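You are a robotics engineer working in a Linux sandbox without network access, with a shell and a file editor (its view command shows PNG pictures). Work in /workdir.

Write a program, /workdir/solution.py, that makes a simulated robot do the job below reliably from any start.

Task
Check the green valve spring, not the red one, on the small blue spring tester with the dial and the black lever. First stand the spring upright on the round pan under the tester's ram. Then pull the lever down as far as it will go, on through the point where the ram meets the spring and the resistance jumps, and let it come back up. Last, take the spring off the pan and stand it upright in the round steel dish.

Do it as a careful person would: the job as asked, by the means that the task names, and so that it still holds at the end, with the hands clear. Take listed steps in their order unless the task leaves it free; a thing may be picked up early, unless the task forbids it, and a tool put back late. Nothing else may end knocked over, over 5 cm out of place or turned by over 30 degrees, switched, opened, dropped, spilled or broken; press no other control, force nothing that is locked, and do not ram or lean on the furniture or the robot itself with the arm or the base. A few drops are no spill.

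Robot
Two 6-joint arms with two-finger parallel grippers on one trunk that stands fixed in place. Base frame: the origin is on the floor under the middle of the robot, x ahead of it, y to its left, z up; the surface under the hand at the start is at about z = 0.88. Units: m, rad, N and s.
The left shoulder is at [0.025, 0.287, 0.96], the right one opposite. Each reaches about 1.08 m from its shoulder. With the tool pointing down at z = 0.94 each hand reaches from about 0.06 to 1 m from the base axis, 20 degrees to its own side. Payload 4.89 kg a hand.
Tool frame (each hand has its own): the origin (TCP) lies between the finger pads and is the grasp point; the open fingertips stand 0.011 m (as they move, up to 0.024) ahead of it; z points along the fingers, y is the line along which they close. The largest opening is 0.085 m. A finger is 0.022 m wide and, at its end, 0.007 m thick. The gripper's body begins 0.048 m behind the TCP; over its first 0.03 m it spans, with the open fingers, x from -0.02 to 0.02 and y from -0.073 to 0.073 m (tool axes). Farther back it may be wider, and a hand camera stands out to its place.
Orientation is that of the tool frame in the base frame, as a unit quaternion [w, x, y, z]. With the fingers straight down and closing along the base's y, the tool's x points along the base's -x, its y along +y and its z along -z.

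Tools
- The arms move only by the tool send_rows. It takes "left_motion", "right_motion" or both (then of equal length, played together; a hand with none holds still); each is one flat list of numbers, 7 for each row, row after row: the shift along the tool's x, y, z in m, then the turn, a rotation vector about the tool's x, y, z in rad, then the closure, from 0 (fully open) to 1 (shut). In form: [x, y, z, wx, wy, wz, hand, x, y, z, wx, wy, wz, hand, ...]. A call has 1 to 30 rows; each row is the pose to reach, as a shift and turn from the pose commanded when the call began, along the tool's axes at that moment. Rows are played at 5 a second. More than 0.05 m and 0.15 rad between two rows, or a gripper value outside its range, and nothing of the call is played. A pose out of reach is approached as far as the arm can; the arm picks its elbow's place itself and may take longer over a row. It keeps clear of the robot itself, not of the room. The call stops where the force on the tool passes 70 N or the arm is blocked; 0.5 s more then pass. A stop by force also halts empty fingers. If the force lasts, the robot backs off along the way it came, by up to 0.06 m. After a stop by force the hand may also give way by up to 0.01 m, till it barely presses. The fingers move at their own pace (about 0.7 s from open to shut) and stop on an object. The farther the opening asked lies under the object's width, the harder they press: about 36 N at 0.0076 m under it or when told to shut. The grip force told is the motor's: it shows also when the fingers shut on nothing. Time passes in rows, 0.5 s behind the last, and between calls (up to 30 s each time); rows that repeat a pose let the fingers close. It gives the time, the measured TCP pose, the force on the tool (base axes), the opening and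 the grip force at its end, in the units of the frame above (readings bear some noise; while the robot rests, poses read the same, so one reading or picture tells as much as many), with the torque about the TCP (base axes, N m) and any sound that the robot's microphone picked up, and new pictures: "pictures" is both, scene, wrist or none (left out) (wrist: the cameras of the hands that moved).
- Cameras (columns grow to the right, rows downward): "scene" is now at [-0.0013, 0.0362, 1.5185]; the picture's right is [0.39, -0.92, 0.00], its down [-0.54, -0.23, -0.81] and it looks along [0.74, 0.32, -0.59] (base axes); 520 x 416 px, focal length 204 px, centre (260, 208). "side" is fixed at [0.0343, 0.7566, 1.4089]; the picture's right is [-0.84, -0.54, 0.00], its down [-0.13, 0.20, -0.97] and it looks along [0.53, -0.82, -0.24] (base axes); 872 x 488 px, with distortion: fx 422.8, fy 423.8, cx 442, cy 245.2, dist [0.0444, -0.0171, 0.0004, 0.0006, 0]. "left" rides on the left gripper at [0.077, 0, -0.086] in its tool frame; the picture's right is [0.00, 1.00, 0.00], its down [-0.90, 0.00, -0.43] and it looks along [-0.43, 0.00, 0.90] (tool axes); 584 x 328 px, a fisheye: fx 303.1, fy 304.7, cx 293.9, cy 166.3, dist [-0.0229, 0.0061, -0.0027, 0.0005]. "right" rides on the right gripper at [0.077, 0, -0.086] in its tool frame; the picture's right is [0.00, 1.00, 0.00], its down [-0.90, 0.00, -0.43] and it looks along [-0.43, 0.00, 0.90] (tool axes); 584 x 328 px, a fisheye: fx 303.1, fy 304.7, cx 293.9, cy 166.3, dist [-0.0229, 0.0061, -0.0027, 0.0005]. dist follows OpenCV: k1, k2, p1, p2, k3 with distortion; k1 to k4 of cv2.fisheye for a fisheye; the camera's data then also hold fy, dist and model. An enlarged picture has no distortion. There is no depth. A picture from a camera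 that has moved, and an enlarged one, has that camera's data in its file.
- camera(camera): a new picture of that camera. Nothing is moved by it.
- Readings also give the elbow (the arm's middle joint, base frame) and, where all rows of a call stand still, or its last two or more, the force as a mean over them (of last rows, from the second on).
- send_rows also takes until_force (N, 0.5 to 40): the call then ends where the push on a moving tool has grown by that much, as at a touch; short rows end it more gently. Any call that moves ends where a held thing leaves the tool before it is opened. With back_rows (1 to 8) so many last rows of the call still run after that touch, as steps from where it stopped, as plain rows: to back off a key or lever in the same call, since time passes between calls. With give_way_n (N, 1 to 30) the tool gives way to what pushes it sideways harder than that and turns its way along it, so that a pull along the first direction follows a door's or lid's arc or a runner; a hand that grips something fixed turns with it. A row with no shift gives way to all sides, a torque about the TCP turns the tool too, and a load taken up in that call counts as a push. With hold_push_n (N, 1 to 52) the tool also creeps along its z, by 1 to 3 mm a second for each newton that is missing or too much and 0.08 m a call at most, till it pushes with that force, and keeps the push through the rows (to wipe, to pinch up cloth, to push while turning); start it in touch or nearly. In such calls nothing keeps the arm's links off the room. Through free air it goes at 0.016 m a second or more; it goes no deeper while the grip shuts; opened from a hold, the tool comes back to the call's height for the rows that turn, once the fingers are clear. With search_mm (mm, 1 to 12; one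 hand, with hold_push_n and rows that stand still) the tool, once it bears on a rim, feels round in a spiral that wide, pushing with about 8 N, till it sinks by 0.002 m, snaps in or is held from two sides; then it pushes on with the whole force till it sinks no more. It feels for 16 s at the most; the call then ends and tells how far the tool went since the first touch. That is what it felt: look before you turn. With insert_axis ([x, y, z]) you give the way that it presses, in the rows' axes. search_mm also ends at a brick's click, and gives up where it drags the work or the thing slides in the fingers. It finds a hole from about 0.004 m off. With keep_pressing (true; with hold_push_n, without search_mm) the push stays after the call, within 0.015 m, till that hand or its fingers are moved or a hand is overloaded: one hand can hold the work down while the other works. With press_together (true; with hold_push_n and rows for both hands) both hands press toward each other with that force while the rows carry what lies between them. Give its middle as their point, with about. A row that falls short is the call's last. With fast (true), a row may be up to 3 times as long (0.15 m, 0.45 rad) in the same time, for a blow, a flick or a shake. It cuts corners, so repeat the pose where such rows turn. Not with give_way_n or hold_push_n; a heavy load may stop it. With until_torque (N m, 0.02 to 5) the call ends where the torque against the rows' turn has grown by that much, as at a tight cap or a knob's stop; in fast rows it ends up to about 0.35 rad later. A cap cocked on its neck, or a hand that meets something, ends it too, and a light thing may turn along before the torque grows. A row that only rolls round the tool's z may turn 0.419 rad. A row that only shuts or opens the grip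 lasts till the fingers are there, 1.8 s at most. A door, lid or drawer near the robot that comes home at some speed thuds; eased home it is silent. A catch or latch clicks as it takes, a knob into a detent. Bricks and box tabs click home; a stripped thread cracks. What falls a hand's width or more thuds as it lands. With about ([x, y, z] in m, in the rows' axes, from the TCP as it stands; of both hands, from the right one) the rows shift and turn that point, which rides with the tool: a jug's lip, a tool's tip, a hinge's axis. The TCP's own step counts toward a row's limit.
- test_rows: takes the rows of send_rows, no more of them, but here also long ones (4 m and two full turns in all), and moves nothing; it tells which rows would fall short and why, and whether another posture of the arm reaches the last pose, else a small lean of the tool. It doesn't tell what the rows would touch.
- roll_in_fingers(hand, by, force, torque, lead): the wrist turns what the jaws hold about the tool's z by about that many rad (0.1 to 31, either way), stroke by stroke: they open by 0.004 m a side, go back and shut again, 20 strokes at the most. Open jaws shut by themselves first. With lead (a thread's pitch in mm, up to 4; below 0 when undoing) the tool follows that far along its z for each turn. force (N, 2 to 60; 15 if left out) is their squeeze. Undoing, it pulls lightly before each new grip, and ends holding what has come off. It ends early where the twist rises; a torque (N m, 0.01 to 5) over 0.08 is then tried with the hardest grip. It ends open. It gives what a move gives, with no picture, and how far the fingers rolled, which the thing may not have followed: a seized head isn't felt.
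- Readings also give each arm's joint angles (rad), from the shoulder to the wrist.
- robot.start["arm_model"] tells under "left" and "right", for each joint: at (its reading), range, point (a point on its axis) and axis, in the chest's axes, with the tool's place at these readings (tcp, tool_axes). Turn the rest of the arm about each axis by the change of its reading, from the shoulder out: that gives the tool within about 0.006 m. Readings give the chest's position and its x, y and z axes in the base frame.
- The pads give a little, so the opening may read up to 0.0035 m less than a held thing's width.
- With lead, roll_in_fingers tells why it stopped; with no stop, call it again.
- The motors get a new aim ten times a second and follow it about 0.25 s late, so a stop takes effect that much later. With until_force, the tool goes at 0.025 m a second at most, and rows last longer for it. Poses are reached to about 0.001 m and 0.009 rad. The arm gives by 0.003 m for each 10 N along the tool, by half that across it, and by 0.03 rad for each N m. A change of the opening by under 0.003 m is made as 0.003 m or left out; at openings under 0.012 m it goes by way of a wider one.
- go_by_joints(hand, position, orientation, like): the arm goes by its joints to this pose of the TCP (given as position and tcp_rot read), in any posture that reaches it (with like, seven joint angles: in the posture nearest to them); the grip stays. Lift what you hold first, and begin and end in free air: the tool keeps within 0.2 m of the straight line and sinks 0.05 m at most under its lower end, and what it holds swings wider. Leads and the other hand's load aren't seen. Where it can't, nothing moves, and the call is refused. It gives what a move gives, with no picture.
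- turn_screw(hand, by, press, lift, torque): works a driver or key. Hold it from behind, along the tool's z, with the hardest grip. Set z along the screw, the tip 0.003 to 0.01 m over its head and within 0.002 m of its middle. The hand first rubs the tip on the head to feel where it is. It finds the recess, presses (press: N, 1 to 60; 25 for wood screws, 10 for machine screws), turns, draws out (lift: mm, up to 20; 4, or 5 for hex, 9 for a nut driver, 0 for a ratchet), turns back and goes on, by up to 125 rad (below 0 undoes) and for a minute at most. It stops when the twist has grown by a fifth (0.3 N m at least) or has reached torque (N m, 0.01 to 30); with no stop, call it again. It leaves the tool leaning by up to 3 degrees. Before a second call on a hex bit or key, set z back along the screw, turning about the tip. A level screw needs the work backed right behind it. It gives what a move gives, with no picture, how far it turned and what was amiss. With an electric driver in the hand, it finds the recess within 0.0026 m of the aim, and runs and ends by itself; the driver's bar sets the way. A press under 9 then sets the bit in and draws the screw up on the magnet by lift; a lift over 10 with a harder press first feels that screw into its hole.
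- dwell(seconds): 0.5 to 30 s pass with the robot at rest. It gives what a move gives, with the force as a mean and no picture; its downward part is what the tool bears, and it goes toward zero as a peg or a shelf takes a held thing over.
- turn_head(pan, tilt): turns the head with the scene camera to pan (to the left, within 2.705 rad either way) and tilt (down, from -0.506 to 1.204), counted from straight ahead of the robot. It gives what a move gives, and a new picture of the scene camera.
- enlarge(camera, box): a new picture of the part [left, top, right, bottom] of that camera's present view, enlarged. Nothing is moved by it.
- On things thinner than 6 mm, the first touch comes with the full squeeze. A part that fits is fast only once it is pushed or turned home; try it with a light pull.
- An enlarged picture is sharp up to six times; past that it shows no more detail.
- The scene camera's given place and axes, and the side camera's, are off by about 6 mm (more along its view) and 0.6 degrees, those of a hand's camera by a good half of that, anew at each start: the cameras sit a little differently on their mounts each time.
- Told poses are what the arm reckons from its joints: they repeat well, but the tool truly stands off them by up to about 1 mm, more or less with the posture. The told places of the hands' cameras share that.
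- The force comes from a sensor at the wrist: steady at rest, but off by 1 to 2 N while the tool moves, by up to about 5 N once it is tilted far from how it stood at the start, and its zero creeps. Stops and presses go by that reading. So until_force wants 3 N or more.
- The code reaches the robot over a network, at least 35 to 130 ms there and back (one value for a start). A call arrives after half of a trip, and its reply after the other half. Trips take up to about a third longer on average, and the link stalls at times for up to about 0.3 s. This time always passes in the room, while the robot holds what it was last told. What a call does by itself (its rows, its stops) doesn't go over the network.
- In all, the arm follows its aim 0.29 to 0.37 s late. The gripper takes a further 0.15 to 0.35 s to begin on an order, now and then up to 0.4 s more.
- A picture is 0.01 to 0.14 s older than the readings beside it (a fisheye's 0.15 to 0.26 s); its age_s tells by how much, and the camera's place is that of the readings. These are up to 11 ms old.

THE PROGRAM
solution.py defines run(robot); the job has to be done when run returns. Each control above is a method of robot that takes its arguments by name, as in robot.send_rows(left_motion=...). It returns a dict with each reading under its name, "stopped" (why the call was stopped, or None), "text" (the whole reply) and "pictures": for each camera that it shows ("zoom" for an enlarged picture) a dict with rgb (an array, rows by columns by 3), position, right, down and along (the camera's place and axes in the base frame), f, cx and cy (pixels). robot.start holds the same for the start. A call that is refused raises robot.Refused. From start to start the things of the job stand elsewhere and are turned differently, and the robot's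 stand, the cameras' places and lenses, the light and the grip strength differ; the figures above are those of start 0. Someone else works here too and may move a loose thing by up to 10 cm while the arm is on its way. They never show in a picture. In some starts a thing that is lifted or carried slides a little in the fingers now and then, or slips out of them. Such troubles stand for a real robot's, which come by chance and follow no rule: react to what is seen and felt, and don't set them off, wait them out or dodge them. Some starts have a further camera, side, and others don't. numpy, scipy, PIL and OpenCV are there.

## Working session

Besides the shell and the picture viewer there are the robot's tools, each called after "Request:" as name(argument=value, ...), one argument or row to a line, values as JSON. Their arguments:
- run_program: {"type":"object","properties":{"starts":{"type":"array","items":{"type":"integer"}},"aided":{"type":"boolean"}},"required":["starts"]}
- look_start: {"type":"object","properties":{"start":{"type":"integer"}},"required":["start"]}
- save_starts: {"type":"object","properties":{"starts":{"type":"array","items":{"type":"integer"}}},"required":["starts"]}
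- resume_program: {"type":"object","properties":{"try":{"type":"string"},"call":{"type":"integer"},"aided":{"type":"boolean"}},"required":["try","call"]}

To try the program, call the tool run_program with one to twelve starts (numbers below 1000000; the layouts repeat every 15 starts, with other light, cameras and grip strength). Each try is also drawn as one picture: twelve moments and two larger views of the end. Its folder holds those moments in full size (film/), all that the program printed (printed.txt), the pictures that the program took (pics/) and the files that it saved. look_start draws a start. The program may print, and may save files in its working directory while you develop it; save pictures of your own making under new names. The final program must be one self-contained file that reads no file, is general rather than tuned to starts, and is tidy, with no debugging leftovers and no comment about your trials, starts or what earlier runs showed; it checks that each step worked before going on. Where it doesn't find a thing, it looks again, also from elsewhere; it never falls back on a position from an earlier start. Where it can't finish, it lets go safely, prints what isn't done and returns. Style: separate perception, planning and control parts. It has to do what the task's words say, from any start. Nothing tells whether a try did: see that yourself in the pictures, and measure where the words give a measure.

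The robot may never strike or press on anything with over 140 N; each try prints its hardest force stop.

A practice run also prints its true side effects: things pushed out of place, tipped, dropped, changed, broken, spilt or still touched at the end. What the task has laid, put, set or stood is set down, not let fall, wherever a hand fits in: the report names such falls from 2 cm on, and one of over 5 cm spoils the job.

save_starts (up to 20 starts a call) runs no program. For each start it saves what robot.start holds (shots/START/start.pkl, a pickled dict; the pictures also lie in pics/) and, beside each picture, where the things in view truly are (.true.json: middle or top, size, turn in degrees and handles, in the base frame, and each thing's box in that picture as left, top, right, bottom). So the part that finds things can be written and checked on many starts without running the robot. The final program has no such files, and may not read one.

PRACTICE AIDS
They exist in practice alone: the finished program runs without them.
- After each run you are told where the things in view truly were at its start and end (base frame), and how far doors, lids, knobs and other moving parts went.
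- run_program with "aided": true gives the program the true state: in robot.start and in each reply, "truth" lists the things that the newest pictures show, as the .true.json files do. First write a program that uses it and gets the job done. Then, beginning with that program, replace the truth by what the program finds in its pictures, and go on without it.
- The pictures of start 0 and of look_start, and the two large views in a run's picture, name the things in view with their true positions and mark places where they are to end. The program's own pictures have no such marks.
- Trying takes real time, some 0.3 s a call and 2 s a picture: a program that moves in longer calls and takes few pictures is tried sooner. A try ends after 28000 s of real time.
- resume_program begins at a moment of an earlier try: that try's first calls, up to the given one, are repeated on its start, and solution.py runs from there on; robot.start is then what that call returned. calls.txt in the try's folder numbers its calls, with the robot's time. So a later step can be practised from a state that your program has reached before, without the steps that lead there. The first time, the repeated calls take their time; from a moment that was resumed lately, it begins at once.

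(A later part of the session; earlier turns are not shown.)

```bash
cd /workdir && cat src/a_geometry.py src/b_shapes.py
```

```text
"""Check the green valve spring on the spring tester and stand it in the steel dish.

The file has five parts: geometry, the shapes of the things, perception (pictures to
poses), planning (poses to collision-free paths) and control (paths to robot calls).
Units are m, rad, N and s; poses are 4 x 4 matrices in the robot's base frame.
"""
from contextlib import contextmanager, suppress
from copy import copy
from dataclasses import dataclass, replace
from functools import cached_property, lru_cache
from itertools import product

import cv2
import numpy as np
from scipy import ndimage
from scipy.spatial.transform import Rotation

# ======================================================================================
# Geometry
# ======================================================================================

X, Y, Z = np.eye(3)
DEG = np.pi / 180


def unit(vectors):
    vectors = np.asarray(vectors, float)
    return vectors / (np.linalg.norm(vectors, axis=-1, keepdims=True) + 1e-12)


def dot(a, b):
    return np.sum(a * b, axis=-1)


def wrap(angle):
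    return (angle + np.pi) % (2 * np.pi) - np.pi


def ramp(value, zero, one):
    return np.clip((value - zero) / (one - zero), 0, 1)


def turn(axis, angle):
    """Rotation matrices about one unit axis by any array of angles."""
    skew = np.cross(np.eye(3), axis)
    angle = np.asarray(angle, float)[..., None, None]
    return np.eye(3) + np.sin(angle) * skew + (1 - np.cos(angle)) * (skew @ skew)


def rotate(axes, vectors):
    return np.sum(axes * np.asarray(vectors, float)[..., None, :], axis=-1)


def angle_about(axis, a, b):
    return np.arctan2(dot(np.cross(a, b), axis), dot(a, b) - dot(a, axis) * dot(b, axis))


def pose_of(origin=(0, 0, 0), axes=np.eye(3)):
    origin = np.asarray(origin, float)
    shape = np.broadcast_shapes(origin.shape[:-1], axes.shape[:-2])
    pose = np.broadcast_to(np.eye(4), shape + (4, 4)).copy()
    pose[..., :3, :3] = axes
    pose[..., :3, 3] = origin
    return pose


def inverse(pose):
    axes = np.swapaxes(pose[..., :3, :3], -1, -2)
    return pose_of(-rotate(axes, pose[..., :3, 3]), axes)


def apply(pose, points):
    """Points (n, 3) carried by poses (..., 4, 4), as an array (..., n, 3)."""
    axes = np.swapaxes(pose[..., :3, :3], -1, -2)
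    return np.asarray(points, float) @ axes + pose[..., None, :3, 3]


def shifted(pose, shift):
    return pose_of(pose[..., :3, 3] + shift, pose[..., :3, :3])


def halfway(start, end):
    return shifted(start, (end - start)[:3, 3] / 2)


def nudge(values):
    """The pose for a shift and a rotation vector, six numbers in all."""
    return pose_of(values[:3], Rotation.from_rotvec(values[3:]).as_matrix())


def difference(start, end):
    """Shift and rotation vector from one pose to another, in the first one's axes."""
    step = inverse(start) @ end
    return step[..., :3, 3], Rotation.from_matrix(step[..., :3, :3]).as_rotvec()


def line(start, end, step):
    """Poses on the straight way from start (left out) to end."""
    shift, spin = difference(start, end)
    count = int(max(np.linalg.norm(shift) / step, np.linalg.norm(spin) / (3 * step))) + 1
    parts = np.arange(1, count + 1)[:, None] / count
    return start @ pose_of(parts * shift, Rotation.from_rotvec(parts * spin).as_matrix())


def is_near(pose, other, distance, angle):
    shift, spin = difference(pose, other)
    return np.linalg.norm(shift) < distance and np.linalg.norm(spin) < angle


def axes_along(axis):
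    """Some right-handed axes whose z is the given direction."""
    axis = unit(axis)
    side = unit(np.cross(axis, X if abs(axis[2]) > 0.7 else Z))
    return np.column_stack([np.cross(side, axis), side, axis])


def tool_axes(heading, pitch):
    """Tool axes with a level closing line, the camera on top and the fingers pitched down."""
    return turn(Z, heading) @ turn(Y, pitch) @ np.column_stack([Z, -Y, X])


@dataclass(frozen=True)
class Box:
    low: tuple
    high: tuple

    def distance(self, points):
        gap = np.maximum(self.low - points, points - self.high)
        return np.linalg.norm(np.maximum(gap, 0), axis=-1) + np.minimum(gap.max(-1), 0)

    def skin(self, step):
        """Points spread over the surface."""
        points = lattice(*[np.linspace(a, b, int((b - a) / step) + 2)
                           for a, b in zip(self.low, self.high)])
        return points[self.distance(points) > -1e-6]


@dataclass(frozen=True)
class Rod:
    """A cylinder between two points; with a bore it is a tube."""
    start: np.ndarray
    end: np.ndarray
    radius: float
    bore: float = 0.0

    def distance(self, points):
        length = np.linalg.norm(self.end - self.start)
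        offset = points - self.start
        along = offset @ ((self.end - self.start) / length)
        across = np.sqrt(np.maximum(dot(offset, offset) - along ** 2, 0))
        radial = across - self.radius
        if self.bore:
            radial = np.maximum(radial, self.bore - across)
        axial = np.abs(along - length / 2) - length / 2
        outside = np.hypot(np.maximum(radial, 0), np.maximum(axial, 0))
        return outside + np.minimum(np.maximum(radial, axial), 0)

    def skin(self, step):
        """Points spread over the side."""
        axes = axes_along(self.end - self.start)
        angles = np.linspace(0, 2 * np.pi, int(2 * np.pi * self.radius / step) + 7)[:-1]
        ring = self.radius * turn(Z, angles)[:, :, 0] @ axes.T
        count = int(np.linalg.norm(self.end - self.start) / step) + 2
        return (np.linspace(self.start, self.end, count)[:, None] + ring).reshape(-1, 3)


@dataclass(frozen=True)
class Balls:
    centres: np.ndarray
    radii: np.ndarray

    def distance(self, points):
        squares = (dot(points, points)[..., None] - 2 * points @ self.centres.T
                   + dot(self.centres, self.centres))
        return np.min(np.sqrt(np.abs(squares)) - self.radii, axis=-1)


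class Group:
    """Solids that share a frame. Far from them the distance is a lower bound."""

    def __init__(self, pose, solids):
        self.pose, self.solids = pose, solids
        skin = np.vstack([solid.skin(0.03) for solid in solids])
        self.bounds = Box(skin.min(0) - 0.003, skin.max(0) + 0.003)

    def distance(self, points):
        local = (points - self.pose[:3, 3]) @ self.pose[:3, :3]
        gaps = np.array(self.bounds.distance(local))
        near = gaps < 0.08
        gaps[near] = nearest(self.solids, local[near])
        return gaps


def nearest(solids, points):
    return np.min([solid.distance(points) for solid in solids], axis=0)


def trace(solids, origins, rays):
    """How far each ray runs before it meets one of the solids, up to about 2 m."""
    depth = np.zeros(np.broadcast_shapes(np.shape(origins), np.shape(rays))[:-1])
    for _ in range(25):
        depth += np.clip(nearest(solids, origins + depth[..., None] * rays), 0, 2 - depth)
    return depth


def lattice(*ticks):
    """All combinations of the given values, one to a row."""
    return np.stack(np.meshgrid(*ticks, indexing="ij"), -1).reshape(-1, len(ticks))

# ======================================================================================
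# Shapes of the things and of the hand
# ======================================================================================

BENCH_HEIGHT = 0.88  # nominal; the fit of the tester gives the real one

# The spring's frame: origin under its foot, z up to its steel cap.
SPRING_RADIUS = 0.018
SPRING_LENGTH = 0.0485
SPRING_DISC = 0.0035
CAP_HOLE_RADIUS = 0.004
COIL_RADIUS = 0.0172
SPRING = Rod(0 * Z, SPRING_LENGTH * Z, SPRING_RADIUS)
UPSIDE_DOWN = pose_of(SPRING_LENGTH * Z, turn(Y, np.pi))

# The dish's frame: origin on the bench under its middle.
DISH_RADIUS = 0.075
DISH_HEIGHT = 0.037
DISH_FLOOR = 0.014
DISH_FLOOR_RADIUS = 0.064
DISH = (Rod(0 * Z, DISH_FLOOR * Z, DISH_FLOOR_RADIUS),
        Rod(0 * Z, DISH_HEIGHT * Z, DISH_RADIUS, DISH_FLOOR_RADIUS + 0.002))

# The tester's frame: origin on the bench under the pan, x to its back, z up.
PLATE = Box((-0.084, -0.09, 0.0), (0.144, 0.09, 0.005))
BASE = Box((-0.06, -0.065, 0.0), (0.115, 0.065, 0.07))
HEAD = Box((-0.025, -0.03, 0.2165), (0.11, 0.03, 0.276))
CASTING_FILLET = 0.008
PAN = Rod(0.07 * Z, 0.0795 * Z, 0.04)
PAN_SEAT = Rod(PAN.start, 0.085 * Z, PAN.radius)  # a spring's foot rests at its top
RAM_FOOT = Rod(0.156 * Z, 0.163 * Z, 0.0335)
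RAM = Rod(0.163 * Z, 0.31 * Z, 0.009)
RAM_TRAVEL = 0.04
COLUMN = Rod(np.array([0.085, 0, 0.07]), np.array([0.085, 0, 0.3]), 0.016)
DIAL = Rod(np.array([-0.059, 0, 0.037]), np.array([-0.067, 0, 0.0394]), 0.034)
DIAL_FACE_RADIUS = 0.03
PIVOT = np.array([0.015, -0.046, 0.25])
HUB = Rod(PIVOT + 0.02 * Y, PIVOT - 0.012 * Y, 0.015)
LEVER_RISE = 55 * DEG
LEVER_TRAVEL = 75 * DEG
LEVER_REST = turn(Y, LEVER_RISE) @ -X
LEVER_SHAFT = Rod(PIVOT, PIVOT + 0.12 * LEVER_REST, 0.008)
LEVER_HANDLE = Rod(PIVOT + 0.115 * LEVER_REST, PIVOT + 0.2 * LEVER_REST, 0.0135)
TESTER_BACK = 0.15
TESTER_BODY = (PLATE, BASE, HEAD, PAN, RAM_FOOT, RAM, COLUMN, DIAL, HUB)
TESTER_LEVER = (LEVER_SHAFT, LEVER_HANDLE)

# The robot's beam and camera mast in the base frame, and its hand in the tool frame.
TRUNK = (Box((-0.2, -0.58, 0.0), (0.2, 0.58, 0.82)), Rod(0.8 * Z, 1.65 * Z, 0.09))
FULL_OPENING = 0.085
OPEN_PAD = Box((-0.011, 0.0425, -0.0265), (0.011, 0.0492, 0.011))
HAND_CAMERA = pose_of((0.077, 0, -0.086),
                      np.column_stack([Y, unit((-0.9, 0, -0.43)), unit((-0.43, 0, 0.9))]))


def lever_swing(angle):
    """How the lever and whatever holds it move, in the tester's frame, when pulled down."""
    return pose_of(PIVOT) @ pose_of(axes=turn(-Y, angle)) @ pose_of(-PIVOT)


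def finger_boxes(opening):
    """Pads, knuckles and links of both fingers in the tool frame."""
    half = opening / 2
    tip = 0.024 - 0.013 * (opening / FULL_OPENING) ** 2
    spans = [(0.011, half, half + 0.008, tip - 0.04, tip),
             (0.008, half + 0.004, half + 0.013, tip - 0.045, tip - 0.008),
             (0.0145, 0.8 * half, half + 0.014, tip - 0.056, tip - 0.038),
             (0.0195, 0.007, 0.7 * half + 0.016, -0.08, tip - 0.056),
             (0.012, half, half + 0.0315, tip - 0.07, tip - 0.045),
             (0.0135, 0.03, max(0.069, half + 0.031), -0.094, -0.052)]
    return [Box((-x, min(side * a, side * b), back), (x, max(side * a, side * b), front))
            for side in (-1, 1) for x, a, b, back, front in spans]


HAND_BODY = (Box((-0.02, -0.043, -0.095), (0.02, 0.043, -0.048)),
             Box((-0.028, -0.038, -0.095), (0.028, 0.038, -0.078)),
             Rod(-0.094 * Z, -0.19 * Z, 0.039),
             Box((-0.054, -0.032, -0.12), (-0.03, 0.032, -0.08)),
             Rod(np.array([0.0766, 0, -0.0852]), np.array([0.088, 0, -0.109]), 0.016),
             Rod(np.array([0.037, 0, -0.12]), np.array([0.075, 0, -0.1]), 0.007))
HAND_BALLS = Balls(np.array([[0, 0, -0.15], [-0.01, 0, -0.1], [0.082, 0, -0.097], [0, 0, -0.005],
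                             [0, 0.04, -0.055], [0, -0.04, -0.055]]),
                   np.array([0.045, 0.052, 0.024, 0.05, 0.038, 0.038]))


@lru_cache
def hand_points(opening):
    """Points spread over the outside of the hand."""
    fingers = finger_boxes(opening)
    points = np.vstack([box.skin(0.013) for box in fingers] + [part.skin(0.018) for part in HAND_BODY])
    return points[nearest(fingers + list(HAND_BODY), points) > -0.001]


def spring_middle(pose):
    return apply(pose, [SPRING_LENGTH / 2 * Z])[..., 0, :]


def is_held_by_ends(held):
    return abs(held[1, 2]) > 0.7


def is_upright(pose):
    return pose[2, 2] > 0.9


def is_same_stance(pose, other, distance):
    return (np.linalg.norm(spring_middle(pose) - spring_middle(other)) < distance
            and pose[:3, 2] @ other[:3, 2] > 0.98)
```

```bash
cd /workdir && cat src/c_perception.py
```

```text
# ======================================================================================
# Perception
# ======================================================================================

BLUE, GREEN, RED, WOOD, STEEL, DARK, PLAIN = range(7)
MOUNT_CENTRE = pose_of(inverse(HAND_CAMERA)[:3, 3])  # a mount's turn leaves the fingers in place
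MOUNT_SPREAD = (np.repeat([0.0004, 0.005], 3), np.repeat([0.006, 0.009], 3))  # hand, head
WORK_AREA = np.arange(-0.42, 0.14, 0.008), np.arange(-0.56, 0.56, 0.008)  # tester's frame


def in_work_area(point):
    return all(ticks[0] < value < ticks[-1] for ticks, value in zip(WORK_AREA, point))


def colour_maps(rgb):
    """For every pixel, how much it looks like each of the colour classes (0 to 1)."""
    smooth = cv2.GaussianBlur(rgb.astype(np.float32), (0, 0), 0.8)
    red, green, blue = np.moveaxis(np.log(smooth + 6), -1, 0)
    light, warmth = (red + green) / 2, red - blue
    usual = np.interp(light, [2.4, 3.4, 4.4, 5.0, 5.3, 5.55], [0.7, 1.05, 0.9, 0.73, 0.55, 0.25])
    warm = (warmth > 0.5 * usual) & (warmth < 1.5 * usual) & (red > green) & (light > 3.5)
    cast = np.clip(np.median((warmth - usual)[warm]), -0.15, 0.15) if warm.any() else 0.0
    woodiness = warmth / np.maximum(usual + cast, 0.15)
    maps = np.zeros(rgb.shape[:2] + (PLAIN + 1,), np.float32)
    maps[..., BLUE] = ramp(-warmth, 0.2, 0.45) * ramp(blue - green, 0.0, 0.1)
    maps[..., GREEN] = (ramp(np.minimum(green - red, green - blue + 0.05), 0.08, 0.25)
                        * ramp(green, 2.5, 2.9))
    maps[..., RED] = ramp(red - green, 0.6, 0.85) * ramp(green - blue, 0.4, 0.25) * ramp(red, 3.2, 3.6)
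    maps[..., WOOD] = (ramp(woodiness, 0.45, 0.65) * ramp(woodiness, 1.6, 1.35) * ramp(red, 2.8, 3.2)
                       * ramp(green - blue, 0.05, 0.15) * ramp(red - green, -0.05, -0.01))
    maps[..., DARK] = ramp(np.maximum(light, blue), 4.2, 3.6)
    maps[..., STEEL] = (ramp(woodiness, 0.65, 0.4) * ramp(light, 3.0, 3.6)
                        * (1 - maps[..., BLUE]) * (1 - maps[..., GREEN]))
    return maps


class View:
    """One picture with its camera; the mount is a correction of the camera's told pose."""

    def __init__(self, picture, camera, mount=np.zeros(6), tool=None, opening=None):
        self.camera, self.tool, self.opening = camera, tool, opening
        self.rgb = np.asarray(picture["rgb"])
        self.size = np.array(self.rgb.shape[1::-1])
        axes = np.column_stack([picture["right"], picture["down"], picture["along"]])
        self.told = pose_of(picture["position"], Rotation.from_matrix(axes).as_matrix())
        self.focal = np.array([picture["f"], picture.get("fy", picture["f"])], float)
        self.centre = np.array([picture["cx"], picture["cy"]], float) - 0.5
        self.fisheye = picture["dist"] if picture.get("model") == "fisheye" else None
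        self.remount(mount)

    def remount(self, mount):
        self.pose = self.told @ MOUNT_CENTRE @ nudge(mount) @ inverse(MOUNT_CENTRE)
        self.eye = self.pose[:3, 3]

    def _bend(self, angle):
        return 1 + sum(k * angle ** (2 * n + 2) for n, k in enumerate(self.fisheye))

    def project(self, points):
        local = (points - self.eye) @ self.pose[:3, :3]
        flat = local[..., :2] / np.maximum(local[..., 2:], 1e-4)
        if self.fisheye is not None:
            radius = np.linalg.norm(flat, axis=-1, keepdims=True) + 1e-9
            angle = np.arctan(radius)
            flat = flat * angle * self._bend(angle) / radius
        return flat * self.focal + self.centre

    def rays(self, pixels):
        flat = (pixels - self.centre) / self.focal
        if self.fisheye is not None:
            angle = bent = np.linalg.norm(flat, axis=-1, keepdims=True) + 1e-9
            for _ in range(6):
                angle = bent / self._bend(angle)
            flat = flat * np.tan(angle) / bent
        local = np.concatenate([flat, np.ones_like(flat[..., :1])], -1)
        return unit(local) @ self.pose[:3, :3].T

    def at_height(self, pixels, height):
        rays = self.rays(pixels)
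        return self.eye + rays * (height - self.eye[2]) / np.minimum(rays[..., 2:], -1e-6)

    def pixels_per_metre(self, point):
        return self.focal[0] / max((point - self.eye) @ self.pose[:3, 2], 0.02)

    def sample(self, image, pixels):
        """Values of an image between its pixels; zero outside of it."""
        where = np.moveaxis(pixels[..., ::-1], -1, 0)
        planes = np.moveaxis(np.atleast_3d(image), -1, 0)
        values = [ndimage.map_coordinates(plane, where, order=1) for plane in planes]
        return np.stack(values, -1) if image.ndim == 3 else values[0]

    def cover(self, clouds):
        """An image that is 1 where any of the convex clouds of points shows."""
        image = np.zeros(self.rgb.shape[:2], np.uint8)
        for cloud in clouds:
            pixels = np.clip(self.project(cloud), -5000, 5000).astype(np.int32)
            cv2.fillConvexPoly(image, cv2.convexHull(pixels), 1)
        return image.astype(np.float32)

    @cached_property
    def free(self):
        """An image that is 1 where the camera's own hand is not in the way."""
        fingers = [] if self.tool is None else finger_boxes(self.opening)
        hidden = self.cover([apply(self.tool, box.skin(0.05)) for box in fingers])
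        return 1 - cv2.dilate(hidden, np.ones((7, 7)))

    @cached_property
    def maps(self):
        return colour_maps(self.rgb)

    @cached_property
    def tone(self):
        return np.log(cv2.GaussianBlur(self.rgb.astype(np.float32), (0, 0), 1.0) + 25)


# ---- Fitting the outline of a model to the edges in pictures --------------------------

def outline_piece(points, tangents, outward, colour=PLAIN, inside=True):
    """Rows of point, tangent and outward direction, with the colour in- or outside."""
    points, tangents, outward = np.broadcast_arrays(points, tangents, outward)
    tags = np.tile([colour, 1 if inside else -1], (len(points), 1))
    return np.hstack([points, tangents, outward, tags])


def circle_outline(centre, axis, radius, count, **colour):
    axes = axes_along(axis) @ turn(Z, np.arange(count) * 2 * np.pi / count)
    return outline_piece(centre + radius * axes[:, :, 0], axes[:, :, 1], axes[:, :, 0], **colour)


def end_outline(circle, outward, eye):
    """The arc of a rod's end circle that is part of the rod's silhouette."""
    sight = eye - circle[:, :3]
    return circle[(dot(circle[:, 6:9], sight) > 0) != (sight @ outward > 0)]


def grazing_normals(rod, eye):
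    """The two surface normals of a rod along which it is seen edge-on."""
    axis = unit(rod.end - rod.start)
    toward = eye - rod.start - axis * ((eye - rod.start) @ axis)
    opening = np.arccos(min(rod.radius / np.linalg.norm(toward), 1))
    return turn(axis, [opening, -opening]) @ unit(toward)


def side_outline(rod, normal, count, **colour):
    points = np.linspace(rod.start, rod.end, count + 2)[1:-1] + rod.radius * normal
    return outline_piece(points, unit(rod.end - rod.start), normal, **colour)


def rod_outline(rod, eye, count, **colour):
    return np.vstack([side_outline(rod, n, count, **colour) for n in grazing_normals(rod, eye)])


def box_outline(box, fillet, eye, count, **colour):
    """The silhouette of a box with rounded edges."""
    corners = np.array([box.low, box.high]) + [[fillet], [-fillet]]
    pieces = []
    for along, first, second in product(range(3), (0, 1), (0, 1)):
        others = [axis for axis in range(3) if axis != along]
        ends = corners.copy()
        ends[:, others] = corners[[first, second], others]
        edge = Rod(ends[0], ends[1], fillet)
        for normal in grazing_normals(edge, eye):
            if np.all(normal[others] * [2 * first - 1, 2 * second - 1] > 0):
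                pieces.append(side_outline(edge, normal, count, **colour))
    return np.vstack(pieces)


def unhidden(outline, solids, eye):
    """The part of an outline that the solids do not hide from the eye."""
    sight = unit(eye - outline[:, :3])[:, None] * np.arange(0.003, 0.25, 0.004)[:, None]
    return outline[nearest(solids, outline[:, None, :3] + sight).min(1) > -0.0012]


def match_edges(view, pose, outline, reach):
    """Look across the outline for edges: points, normals, pixels found and their weights."""
    points = outline[:, :3]
    pixels = view.project(apply(pose, points))
    ahead, out = (view.project(apply(pose, points + 1e-4 * outline[:, i:i + 3])) - pixels
                  for i in (3, 6))
    normals = unit(ahead[:, ::-1] * [1, -1])
    normals *= np.where(dot(normals, out) < 0, -1, 1)[:, None]
    shown = view.sample(view.free, pixels) > 0.5
    points, pixels, normals, tags = points[shown], pixels[shown], normals[shown], outline[shown, 9:]
    reach = int(np.clip(reach * view.pixels_per_metre(pose[:3, 3]), 2, 60))
    steps = np.arange(-reach - 3, reach + 4)
    probes = np.clip(pixels[:, None] + steps[:, None] * normals[:, None], 0, view.size - 1)
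    tone = view.sample(view.tone, probes)
    contrast = np.linalg.norm(tone[:, 4:-2] - tone[:, 2:-4], axis=-1)
    rows, colours = np.arange(len(points)), tags[:, 0].astype(int)
    colour = view.sample(view.maps, probes)[rows, :, colours]
    expected = np.clip((colour[:, :-6] - colour[:, 6:]) * tags[:, 1:], 0, 1)
    contrast *= np.where(colours[:, None] == PLAIN, 1, expected)
    best = np.argmax(np.sqrt(contrast) * (1 - 0.5 * (steps[3:-3] / reach) ** 2), axis=1)
    around = np.clip(best[:, None] + np.arange(-1, 2), 0, 2 * reach)
    mass = contrast[rows[:, None], around] ** 2 + 1e-9
    offsets = dot(mass, around - reach) / mass.sum(1)
    weights = ramp(contrast[rows, best], 0.04, 0.16)
    return points, normals, pixels + offsets[:, None] * normals, weights


def fit_outline(views, outline, place, spread, reaches, mounts=None):
    """Move a model till its outline lies on edges; gives its pose and the share that does.

    outline(eye) is in the model's frame, place(values) is its pose, and spread tells how
    far each value may be from zero. The mounts, if given, are refined along with it.
    """
    cameras = sorted({view.camera for view in views}) if mounts is not None else []
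    count = len(spread)
    spread = np.concatenate([spread] + [MOUNT_SPREAD[name == "scene"] for name in cameras])
    values = prior = np.concatenate([np.zeros(count)] + [mounts[name] for name in cameras])

    def set_up(trial):
        for index, name in enumerate(cameras):
            mounts[name] = trial[count + 6 * index:][:6]
        for view in views if cameras else ():
            view.remount(mounts[view.camera])
        return place(trial[:count])

    def misses(trial):
        pose = set_up(trial)
        return np.concatenate([dot(view.project(apply(pose, points)) - found, normals)
                               for view, (points, normals, found, _) in zip(views, matches)])

    for reach in reaches:
        pose = set_up(values)
        matches = [match_edges(view, pose, outline(apply(inverse(pose), [view.eye])[0]), reach)
                   for view in views]
        weights = np.concatenate([match[3] for match in matches])
        if len(weights) < 12:
            return pose, 0.0
        scale = np.concatenate([np.full(len(match[3]), view.pixels_per_metre(pose[:3, 3]))
                                for view, match in zip(views, matches)])
        tolerance = np.maximum(0.3 * reach * scale, 0.8)
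        slopes = np.column_stack([misses(values + step) for step in np.diag(spread * 1e-3)])
        slopes = (slopes - misses(values)[:, None]) / 1e-3
        for _ in range(4):
            miss = misses(values)
            trust = 0.2 * weights / (tolerance ** 2 + miss ** 2)
            values = values - spread * np.linalg.solve(
                slopes.T @ (trust[:, None] * slopes) + np.eye(len(values)),
                slopes.T @ (trust * miss) + (values - prior) / spread)
    on_edge = np.abs(misses(values)) < np.maximum(0.0008 * scale, 1.3)
    return set_up(values), float(np.mean(weights * on_edge))


def pad_outline(eye):
    """The edges of both open finger pads that the hand's camera sees, in the tool frame."""
    (under, inner, back), (top, outer, tip) = OPEN_PAD.low, OPEN_PAD.high
    edges = [((under, inner, back), (under, inner, tip - 0.004), -X - Y, DARK),
             ((under + 0.003, inner, tip), (top - 0.003, inner, tip), Z - Y, DARK),
             ((top, inner, back), (top, outer, back), -Z, PLAIN)]
    return np.vstack([side_outline(Rod(side * start, side * end, 0), side * outward, 10, colour=colour)
                      for side in (X + Y + Z, X - Y + Z) for start, end, outward, colour in edges])


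def fit_hand_mount(views):
    """How a hand's camera is shifted on its mount, from its views of the open fingers."""
    view, tool = copy(views[-1]), views[-1].tool
    view.rgb, view.tool = np.max([each.rgb for each in views], axis=0), None
    view.remount(np.zeros(6))

    def silhouette(eye):
        return pad_outline(eye)[pad_outline(eye)[:, 9] == DARK]

    rough, _ = fit_outline([view], silhouette, lambda shift: tool @ pose_of(shift), [0.01] * 3,
                           [0.011, 0.008, 0.005, 0.003, 0.002, 0.001])
    pose, quality = fit_outline([view], pad_outline, lambda shift: rough @ pose_of(shift), [0.003] * 3,
                                [0.002, 0.0012, 0.0006, 0.0004])
    return np.append((tool - pose)[:3, 3] @ view.told[:3, :3], np.zeros(3)), quality


# ---- The tester -----------------------------------------------------------------------

def ram_outline(eye):
    return np.vstack([end_outline(circle_outline(centre, Z, RAM_FOOT.radius, 32), outward, eye)
                      for centre, outward in ((RAM_FOOT.end, Z), (RAM_FOOT.start, -Z))])


def tester_outline(eye):
    plate = np.array([PLATE.low, PLATE.high])
    corners = np.array([[plate[i, 0], plate[j, 1], 0] for i, j in ((0, 0), (0, 1), (1, 1), (1, 0))])
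    pieces = [box_outline(BASE, CASTING_FILLET, eye, 8, colour=BLUE),
              box_outline(HEAD, CASTING_FILLET, eye, 8, colour=BLUE),
              circle_outline(DIAL.end, DIAL.end - DIAL.start, DIAL_FACE_RADIUS, 24),
              circle_outline(PAN.end, Z, PAN.radius, 32), ram_outline(eye)]
    for start, end in zip(corners, np.roll(corners, -1, axis=0)):
        outward = unit(np.cross(Z, end - start))
        pieces.append(side_outline(Rod(start, end, 0), outward, 8, colour=WOOD, inside=False))
    return unhidden(np.vstack(pieces), TESTER_BODY + TESTER_LEVER, eye)


def spot_tester(view):
    """The rough pose of the tester from its pattern of blue and not blue, or None."""
    blue = cv2.GaussianBlur(view.maps[..., BLUE], (0, 0), 0.7)
    white = view.maps[..., STEEL] * (1 - view.maps[..., DARK])
    top, front = BASE.high[2], BASE.low[0]
    groups = [(blue, [(x, y, top) for x in (-0.05, -0.02, 0.01, 0.04) for y in (-0.053, 0.053)]
               + [(front, y, z) for y in (-0.05, 0.05) for z in (0.025, 0.055)]),
              (blue, [(HEAD.low[0], y, z) for y in (-0.015, 0.015) for z in (0.232, 0.25, 0.268)]),
              (white, [DIAL.end + (0, y, z) for y in (-0.014, 0.014) for z in (-0.01, 0.008)]),
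              (white, [PAN.end + (x, y, 0) for x in (-0.02, 0) for y in (-0.018, 0.018)]),
              (1 - blue, [(x, y, 0) for x in (-0.075, -0.03) for y in (-0.11, -0.08, 0.08, 0.11)]
               + [(-0.08, y, 0) for y in (-0.04, 0.04)] + [(0, 0, 0.175)]
               + [(x, y, z) for x, z in ((0, 0.23), (0.05, 0.28)) for y in (-0.06, 0.06)])]
    seeds = lattice(np.arange(-0.4, 1.3, 0.008), np.arange(-1.2, 1.2, 0.008),
                    BENCH_HEIGHT + np.linspace(-0.06, 0.06, 7))
    near_blue = cv2.dilate(blue, np.ones((5, 5)))
    for image, point in ((near_blue, 0.25 * Z), (white, PAN.end),
                         (cv2.dilate(near_blue, np.ones((15, 15))), PAN.end)):
        seeds = seeds[view.sample(image, view.project(seeds + point)) > 0.5]
    best, best_score = None, 0.7
    for swing in np.arange(-70, 71, 7) * DEG if len(seeds) else ():
        poses = pose_of(seeds, turn(Z, np.arctan2(seeds[:, 1], seeds[:, 0]) + swing))
        shares = [view.sample(image, view.project(apply(poses, points))).mean(-1)
                  for image, points in groups]
        scores = np.prod(shares, axis=0) ** 0.4 - 0.5 * np.abs(seeds[:, 2] - BENCH_HEIGHT)
        if scores.max() > best_score:
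            best, best_score = poses[scores.argmax()], scores.max()
    return best


def fit_tester(views, guess, reaches, mounts=None):
    """The tester's pose and how well it fits; this can calibrate the cameras too."""
    def place(values):
        return guess @ pose_of(values[:3], turn(Z, values[3]))
    return fit_outline(views, tester_outline, place, [0.03, 0.03, 0.03, 0.3], reaches, mounts)
```

```bash
cd /workdir && cat src/c_things.py src/c_world.py src/c_zeyes.py
```

```text
def find_lever(view, tester):
    """How far down the lever is, going by the foot of the ram that it drives, or None."""
    def fit(drop):
        return fit_outline([view], ram_outline, lambda shift: tester @ pose_of(shift - drop * Z),
                           [0.001, 0.001, 0.004], [0.003, 0.002, 0.001])

    pose, quality = max(map(fit, np.linspace(0, RAM_TRAVEL, 11)), key=lambda found: found[1])
    return (tester - pose)[2, 3] / RAM_TRAVEL * LEVER_TRAVEL if quality > 0.7 else None


# ---- The dish -------------------------------------------------------------------------

def find_dish(view, tester, known=None):
    """The middle of the dish, a round of steel with wood about it, or None."""
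    spots = apply(tester, lattice(*WORK_AREA, [0]))
    spots = spots[Group(tester, [PLATE]).distance(spots) > DISH_FLOOR_RADIUS - 0.02]
    if known is not None:
        spots = spots[np.linalg.norm(spots - known, axis=1) < 0.14]
    ring = turn(Z, np.arange(24) * np.pi / 12)[:, :, 0]
    inner = np.vstack([ring * radius + DISH_HEIGHT * Z for radius in (0.02, 0.045, 0.065)])
    outer = ring * (DISH_RADIUS + 0.014) + DISH_HEIGHT * Z / 2
    seen = view.free * (1 - view.cover([apply(tester, box.skin(0.05)) for box in (PLATE, BASE)]))
    steel = np.maximum(view.maps[..., STEEL], view.maps[..., GREEN])
    scores = np.ones(len(spots))
    for image, mask, points in ((steel, view.free, inner), (view.maps[..., WOOD], seen, outer)):
        pixels = view.project(spots[:, None] + points)
        shown = view.sample(mask, pixels).mean(1)
        scores *= view.sample(image * mask, pixels).mean(1) / np.maximum(shown, 0.5)
    if scores.max() < 0.55:
        return None
    guess = spots[scores.argmax()]
    rim = circle_outline(DISH_HEIGHT * Z, Z, DISH_RADIUS, 72)
    pose, quality = fit_outline([view], lambda eye: rim, lambda values: pose_of(guess + [*values, 0]),
                                [0.02, 0.02], [0.014, 0.009, 0.005, 0.003])
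    shown = view.sample(view.free, view.project(apply(pose, rim[:, :3]))).mean()
    return pose[:3, 3] if scores.max() * quality * shown > (0.45 if known is None else 0.27) else None


# ---- The springs ----------------------------------------------------------------------

class SpringEvidence:
    """Scores poses of a spring by casting the rays of a patch of pixels at them."""

    def __init__(self, view, paint, middle, solids, cap_gain=0.5):
        half = 0.055 * view.pixels_per_metre(middle)
        pixels = view.project(middle) + lattice(*[np.linspace(-half, half, 44)] * 2)
        pixels = pixels[view.sample(view.free, pixels) > 0.5]
        self.view, self.rays = view, view.rays(pixels)
        self.cell = (2 * half / 43 / view.focal[0]) ** 2
        self.depth = trace(solids, view.eye, self.rays) + 0.004
        maps = view.sample(view.maps, pixels)
        self.painted = maps[:, paint]
        black = maps[:, DARK] * (1 - maps[:, WOOD])
        coil = 2 * self.painted - (1 - self.painted) * (1 - black)
        cap = (1 + cap_gain) * maps[:, STEEL] * (1 - self.painted) - 1
        foot = 1.3 * black * (1 - self.painted) - 1
        hole = 3 * np.maximum(maps[:, DARK], self.painted) - 0.5
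        self.gains = np.stack([foot, coil, cap, hole]).astype(np.float32)

    def parts(self, poses):
        """For each pose and ray: 0 foot, 1 coil, 2 cap, 3 its hole, and whether that shows."""
        eye = rotate(np.swapaxes(poses[:, :3, :3], 1, 2), self.view.eye - poses[:, :3, 3])
        ex, ey, ez = eye.T[:, :, None].astype(np.float32)
        dx, dy, dz = np.moveaxis((self.rays @ poses[:, :3, :3]).astype(np.float32), -1, 0)
        flat = dx ** 2 + dy ** 2 + 1e-9
        closest = -(ex * dx + ey * dy) / flat
        inside = SPRING_RADIUS ** 2 - (ex + closest * dx) ** 2 - (ey + closest * dy) ** 2
        half = np.sqrt(np.maximum(inside, 0) / flat)
        ends = -ez / (dz + 1e-9), (SPRING_LENGTH - ez) / (dz + 1e-9)
        entry = np.maximum(closest - half, np.minimum(*ends))
        shown = (entry < np.minimum(closest + half, np.maximum(*ends))) & (entry < self.depth)
        height = ez + entry * dz
        on_cap = height > SPRING_LENGTH - SPRING_DISC
        in_hole = on_cap & (np.hypot(ex + entry * dx, ey + entry * dy) < CAP_HOLE_RADIUS)
        return (height > SPRING_DISC).astype(int) + on_cap + in_hole, shown

    def score(self, poses):
        parts, shown = self.parts(poses)
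        return np.sum(self.gains[parts, np.arange(len(self.rays))] * shown, axis=1)

    def climb(self, place, values, steps):
        """The best pose near the given values, by ever finer grids, with its score."""
        grid = lattice(*[np.arange(-2, 3) * step if step else [0] for step in steps])
        for scale in (1, 0.5, 0.25, 0.1):
            scores = self.score(place(values + scale * grid))
            values = values + scale * grid[scores.argmax()]
        return values, scores.max()

    def convinced(self, pose):
        """Whether enough painted coil shows there, and little paint beside it."""
        parts, shown = self.parts(pose[None])
        coil = (shown & (parts == 1))[0]
        paint = self.painted[coil].sum()
        area = paint * self.cell * np.sum((pose[:3, 3] - self.view.eye) ** 2)
        return (area > 6e-5 and paint > 0.2 * coil.sum() and paint > 0.5 * self.painted.sum()
                and self.score(pose[None])[0] > 0.1 * shown.sum())


def spring_outline(eye):
    cap = circle_outline(SPRING_LENGTH * Z, Z, SPRING_RADIUS, 40)
    foot = circle_outline(0 * Z, Z, SPRING_RADIUS, 32, colour=DARK)
    coil = Rod(SPRING_DISC * Z, (SPRING_LENGTH - SPRING_DISC) * Z, COIL_RADIUS)
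    hole = circle_outline(SPRING_LENGTH * Z, Z, CAP_HOLE_RADIUS, 12)
    pieces = [cap, hole] if eye[2] > SPRING_LENGTH + 0.02 else [end_outline(cap, Z, eye)]
    pieces.append(end_outline(foot, -Z, eye))
    if np.hypot(*eye[:2]) > 2 * SPRING_RADIUS:
        pieces.append(rod_outline(coil, eye, 10))
    return np.vstack(pieces)


def resting_poses(values, tester, solids):
    """Spring poses for rows of x and y of its middle, its heading and its tilt."""
    axes = turn(Z, values[..., 2]) @ turn(Y, values[..., 3])
    middle = values[..., :3] * [1, 1, 0] + (tester[2, 3] + 0.1) * Z
    drop = np.minimum(trace(solids, middle, -Z), 0.1)
    rise = np.where(np.abs(axes[..., 2, 2]) > 0.5, SPRING_LENGTH / 2, SPRING_RADIUS)
    middle = middle + (rise - drop)[..., None] * Z
    return pose_of(middle - axes[..., 2] * SPRING_LENGTH / 2, axes)


def paint_blobs(view, paint):
    """The middle pixels of the larger patches of a paint, largest first."""
    mask = (view.maps[..., paint] * view.free > 0.4).astype(np.uint8)
    count, labels = cv2.connectedComponents(cv2.dilate(mask, np.ones((9, 9))))
    areas = ndimage.sum_labels(mask, labels, np.arange(1, count))
    return [np.array(ndimage.center_of_mass(mask, labels, index + 1))[::-1]
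            for index in np.argsort(-areas)[:5] if areas[index] > 8]


def spring_candidates(view, paint, tester, solids):
    """For the first patch of the paint that is a spring: each stance's pose, score and fit."""
    def place(values):
        return resting_poses(values, tester, solids)

    stances = [[(0, 0)], [(0, np.pi)], [(k * np.pi / 8, np.pi / 2) for k in range(16)]]
    offsets = lattice(*[np.linspace(-0.018, 0.018, 5)] * 2)
    for blob in paint_blobs(view, paint):
        middles = [view.at_height(blob, tester[2, 3] + lift + 0.022) for lift in (0, PAN_SEAT.end[2])]
        local = apply(inverse(tester), middles)
        if not in_work_area(local[0]) and BASE.distance(local[1]) > 0.06:
            continue
        middles = middles if BASE.distance(local[1]) < 0.06 else middles[:1]
        evidence = SpringEvidence(view, paint, middles[-1], solids)
        fits = []
        for middle, stance in product(middles, stances):
            starts = np.array([(*(middle[:2] + offset), *way) for offset in offsets for way in stance])
            steps = [0.005, 0.005, 0.15 * (len(stance) > 1), 0]
            fits.append(evidence.climb(place, starts[evidence.score(place(starts)).argmax()], steps))
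        best, top_score = max(fits, key=lambda fit: fit[1])
        if evidence.convinced(place(best)):
            return [(*fit_spring(view, lambda change: place(values + [*change, 0]), solids),
                     score / top_score) for values, score in fits if score > 0.5 * top_score]
    return []


def fit_spring(view, place, solids):
    """A spring's pose refined on the part of its outline that shows, and how well that fits."""
    guess = place(np.zeros(3))
    eye = apply(inverse(guess), [view.eye])[0]
    outline = spring_outline(eye)
    outline = outline[is_unscreened(view, apply(guess, outline[:, :3]), solids)]
    return fit_outline([view], lambda eye: outline, place, [0.002, 0.002, 0.05], [0.003, 0.002, 0.0012])


def find_spring(view, paint, tester, solids, expected=None):
    """The pose of the spring of that paint in any stance, or None, and how well it fits."""
    def likelihood(candidate):
        pose, quality, score = candidate
        as_expected = expected is not None and is_same_stance(pose, expected, 0.008)
        usual = np.interp(pose[2, 2], [-1, 0, 1], [0.85, 1, 1.3])
        return score * np.sqrt(quality + 0.1) * usual * (1 + 0.5 * as_expected)

    return max(spring_candidates(view, paint, tester, solids), key=likelihood, default=(None, 0))[:2]


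def find_spring_by_outline(view, expected):
    """A spring's pose close to the expected one, for views that show no paint, or None."""
    pose, quality = fit_outline([view], spring_outline, lambda change: shifted(expected, [*change, 0]),
                                [0.003, 0.003], [0.005, 0.003, 0.002, 0.0012])
    return pose if quality > 0.64 else None


def is_unscreened(view, points, solids):
    sights = points - view.eye
    return trace(solids, view.eye, unit(sights)) > np.linalg.norm(sights, axis=1) - 0.008


def is_in_sight(view, spring, solids):
    """Whether most of a spring would show in the view."""
    points = apply(spring, SPRING.skin(0.02))
    in_frame = view.sample(view.free, view.project(points))
    return np.mean(is_unscreened(view, points, solids) * in_frame) > 0.55


def between_fingers(held):
    """A spring's pose in the tool frame, squared up as the flat pads make it."""
    axis = unit(held[:3, 2] * (Y if is_held_by_ends(held) else X + Z))
    side = X if is_held_by_ends(held) else Y
    axes = np.column_stack([np.cross(side, axis), side, axis])
    return pose_of(spring_middle(held) * (X + Z) - axis * SPRING_LENGTH / 2, axes)


def find_held_spring(view, expected):
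    """The green spring's pose in the tool frame, near the expected one, or None."""
    tool, centre = view.tool, pose_of(spring_middle(expected))

    def place(values):
        slide = pose_of(values[..., :3], turn(Y, values[..., 3]))
        return tool @ centre @ slide @ inverse(centre) @ expected

    fingers = [Group(tool, finger_boxes(view.opening))]
    evidence = SpringEvidence(view, GREEN, (tool @ centre)[:3, 3], fingers, cap_gain=0.1)
    slides = np.linspace(-0.021, 0.021, 15)
    starts = lattice(slides, [0], slides, [*np.linspace(-0.9, 0.9, 13), np.pi])
    scores = evidence.score(place(starts))
    guesses = [np.zeros(4)]
    for _ in range(3):
        guesses.append(evidence.climb(place, starts[scores.argmax()], [0.002, 0.002, 0.002, 0.06])[0])
        scores[np.abs(starts - starts[scores.argmax()]) @ [1, 0, 1, 0.03] < 0.012] = -np.inf
    fits = [fit_outline([view], spring_outline, lambda change: place(guess + change),
                        [0.003, 0.003, 0.003, 0.08], [0.003, 0.002, 0.001, 0.0007]) for guess in guesses]
    fits = [(pose, quality) for pose, quality in fits if quality > 0.4 and evidence.convinced(pose)]
    if not fits:
        return None
    pose, _ = max(fits, key=lambda fit: fit[1] * evidence.score(fit[0][None])[0])
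    return between_fingers(inverse(tool) @ pose)


# ---- Everything else on the bench -----------------------------------------------------

class Clutter:
    """The room that other things may take up: all that hides the bench top's wood.

    Each sighting is a view with the point clouds of the known things in it, which count
    as see-through. What lies behind the work area is taken to be solid.
    """
    CELL = 0.01

    def __init__(self, tester, sightings):
        self.tester = tester
        ticks = [np.arange(-0.5, 0.16, self.CELL), np.arange(-0.7, 0.7, self.CELL),
                 np.arange(0, 0.36, self.CELL)]
        self.corner = np.array([tick[0] for tick in ticks])
        cells = apply(tester, lattice(*ticks)).reshape(*map(len, ticks), 3)
        clear = np.zeros(cells.shape[:3], bool)
        for view, known in sightings:
            bare = (view.maps[..., WOOD] > 0.5) | (cv2.dilate(view.cover(known), np.ones((7, 7))) > 0)
            bare = cv2.morphologyEx(bare.astype(np.float32), cv2.MORPH_OPEN, np.ones((5, 5)))
            clear |= view.sample(bare * view.free, view.project(cells)) > 0.5
        self.wood = ndimage.binary_opening(clear[..., 0], np.ones((3, 3)), border_value=1)
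        clear[..., 0] = self.wood
        on_bench = np.cumsum(self.wood[:, np.abs(ticks[1]) < 0.3].mean(1) > 0.5) > 2
        taken = (np.cumsum(clear, axis=2) == 0) & on_bench[:, None, None]
        taken[..., 1:] |= taken[..., :-1].copy()
        footprints = cv2.morphologyEx(taken[..., 0].astype(np.uint8), cv2.MORPH_CLOSE, np.ones((5, 5)))
        machines = cv2.morphologyEx(footprints, cv2.MORPH_OPEN, np.ones((13, 13))) > 0
        taken[machines] = True
        taken[:-3, :, 4:20] |= machines[3:, :, None]  # knobs and handles stand out at the front
        self.gaps = (ndimage.distance_transform_edt(~taken) - 0.5) * self.CELL

    def _indices(self, points):
        local = (points - self.tester[:3, 3]) @ self.tester[:3, :3]
        return local, np.moveaxis((local - self.corner) / self.CELL, -1, 0)

    def distance(self, points):
        local, indices = self._indices(points)
        inside = np.clip(indices.T, 0, np.array(self.gaps.shape) - 1).T
        gaps = np.hypot(ndimage.map_coordinates(self.gaps, inside, order=1),
                        np.linalg.norm(indices - inside, axis=0) * self.CELL)
        return np.minimum(gaps, TESTER_BACK - local[..., 0])

    def elbow_room(self, points):
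        """How far the bare bench top reaches round each point."""
        room = ndimage.distance_transform_edt(self.wood) * self.CELL
        return ndimage.map_coordinates(room, self._indices(points)[1][:2], order=1)


@dataclass
class World:
    """What is known of the bench. A thing that has not been found is None."""
    tester: np.ndarray
    clutter: Clutter = None
    dish: np.ndarray = None
    green: np.ndarray = None
    reds: tuple = ()  # every place where a red spring was seen
    lever: float = 0.0

    def supports(self):
        """The things that a spring can stand on or be hidden by."""
        dish = [] if self.dish is None else [Group(pose_of(self.dish), DISH)]
        return [Group(self.tester, TESTER_BODY + (PAN_SEAT,))] + dish

    def obstacles(self):
        """All but the lever and the green spring, which the hand has to close in on."""
        bench = Box((-2, -2, 0), (2, 2, self.tester[2, 3]))
        return self.supports() + [Group(red, [SPRING]) for red in self.reds] + [bench, self.clutter]

    def clouds(self):
        """Convex clouds of points that cover the known things."""
        placed = [(self.tester, TESTER_BODY), (self.tester @ lever_swing(self.lever), TESTER_LEVER),
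                  *((spring, [SPRING]) for spring in (self.green, *self.reds)),
                  (None if self.dish is None else pose_of(self.dish), DISH)]
        return [apply(pose, solid.skin(0.02))
                for pose, solids in placed if pose is not None for solid in solids]

    def update(self, view, holding=False):
        """Take in what a view shows of the loose things; tells whether the green one shows."""
        dish = find_dish(view, self.tester, self.dish)
        self.dish = self.dish if dish is None else dish
        red, quality = find_spring(view, RED, self.tester, self.supports())
        if red is not None:
            others = [old for old in self.reds
                      if np.linalg.norm(spring_middle(old) - spring_middle(red)) > 0.035]
            if quality > 0.6 or len(others) == len(self.reds):
                self.reds = (*others, red)
        if holding:
            return False
        green, _ = find_spring(view, GREEN, self.tester, self.supports(), self.green)
        self.green = self.green if green is None else green
        return green is not None


class Eyes:
    """Takes pictures and keeps the corrections of the cameras' mounts."""

    def __init__(self, robot):
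        self.robot = robot
        self.mounts = {name: np.zeros(6) for name in ("scene", "left", "right")}
        self.head = View(robot.start["pictures"]["scene"], "scene")

    def _view(self, camera, box, *hand):
        if box is None:
            picture = self.robot.camera(camera=camera)["pictures"][camera]
        else:
            box = [int(edge) for edge in box]
            picture = self.robot.enlarge(camera=camera, box=box)["pictures"]["zoom"]
        return View(picture, camera, self.mounts[camera], *hand)

    def from_hand(self, hand, wide=False):
        """The hand camera's whole picture, or its middle square enlarged."""
        height, width = self.robot.start["pictures"][hand.name]["rgb"].shape[:2]
        box = None if wide else [(width - height) / 2, 0, (width + height) / 2, height]
        return self._view(hand.name, box, hand.pose, hand.opening)

    def turn_head(self, pan, tilt):
        reply = self.robot.turn_head(pan=float(pan), tilt=float(np.clip(tilt, 0, 1.2)))
        self.head = View(reply["pictures"]["scene"], "scene")
        return self.head

    def face(self, point):
        x, y, z = point - self.head.eye
        self.turn_head(np.arctan2(y, x), np.arctan2(-z, np.hypot(x, y)))

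    def from_head(self, points):
        """The head camera's picture, enlarged to where the points show."""
        pixels = np.clip(self.head.project(points), 0, self.head.size)
        return self._view("scene", [*pixels.min(0), *pixels.max(0)])

    def whole_scene(self):
        return self._view("scene", None)

    def overview(self, tester):
        return self.from_head(apply(tester, lattice([-0.38, 0.12], [-0.48, 0.48], [0, 0.15])))

    def search_tester(self):
        """The tester's pose to a centimetre or two, from the head camera, or None."""
        start_pan = np.arctan2(self.head.pose[1, 2], self.head.pose[0, 2])
        for turn_by, tilt in [(None, None), *product((0, 0.6, -0.6, 1.2, -1.2), (0.6, 0.35))]:
            view = self.head if turn_by is None else self.turn_head(start_pan + turn_by, tilt)
            guess = spot_tester(view)
            if guess is None:
                continue
            self.face(apply(guess, [(-0.1, 0, 0.05)])[0])
            closer = self.from_head(apply(guess, lattice([-0.16, 0.16], [-0.2, 0.2], [0, 0.33])))
            tester, quality = fit_tester([closer], guess, [0.03, 0.02, 0.012, 0.008, 0.005])
            if quality > 0.5:
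                return tester, closer
        return None
```

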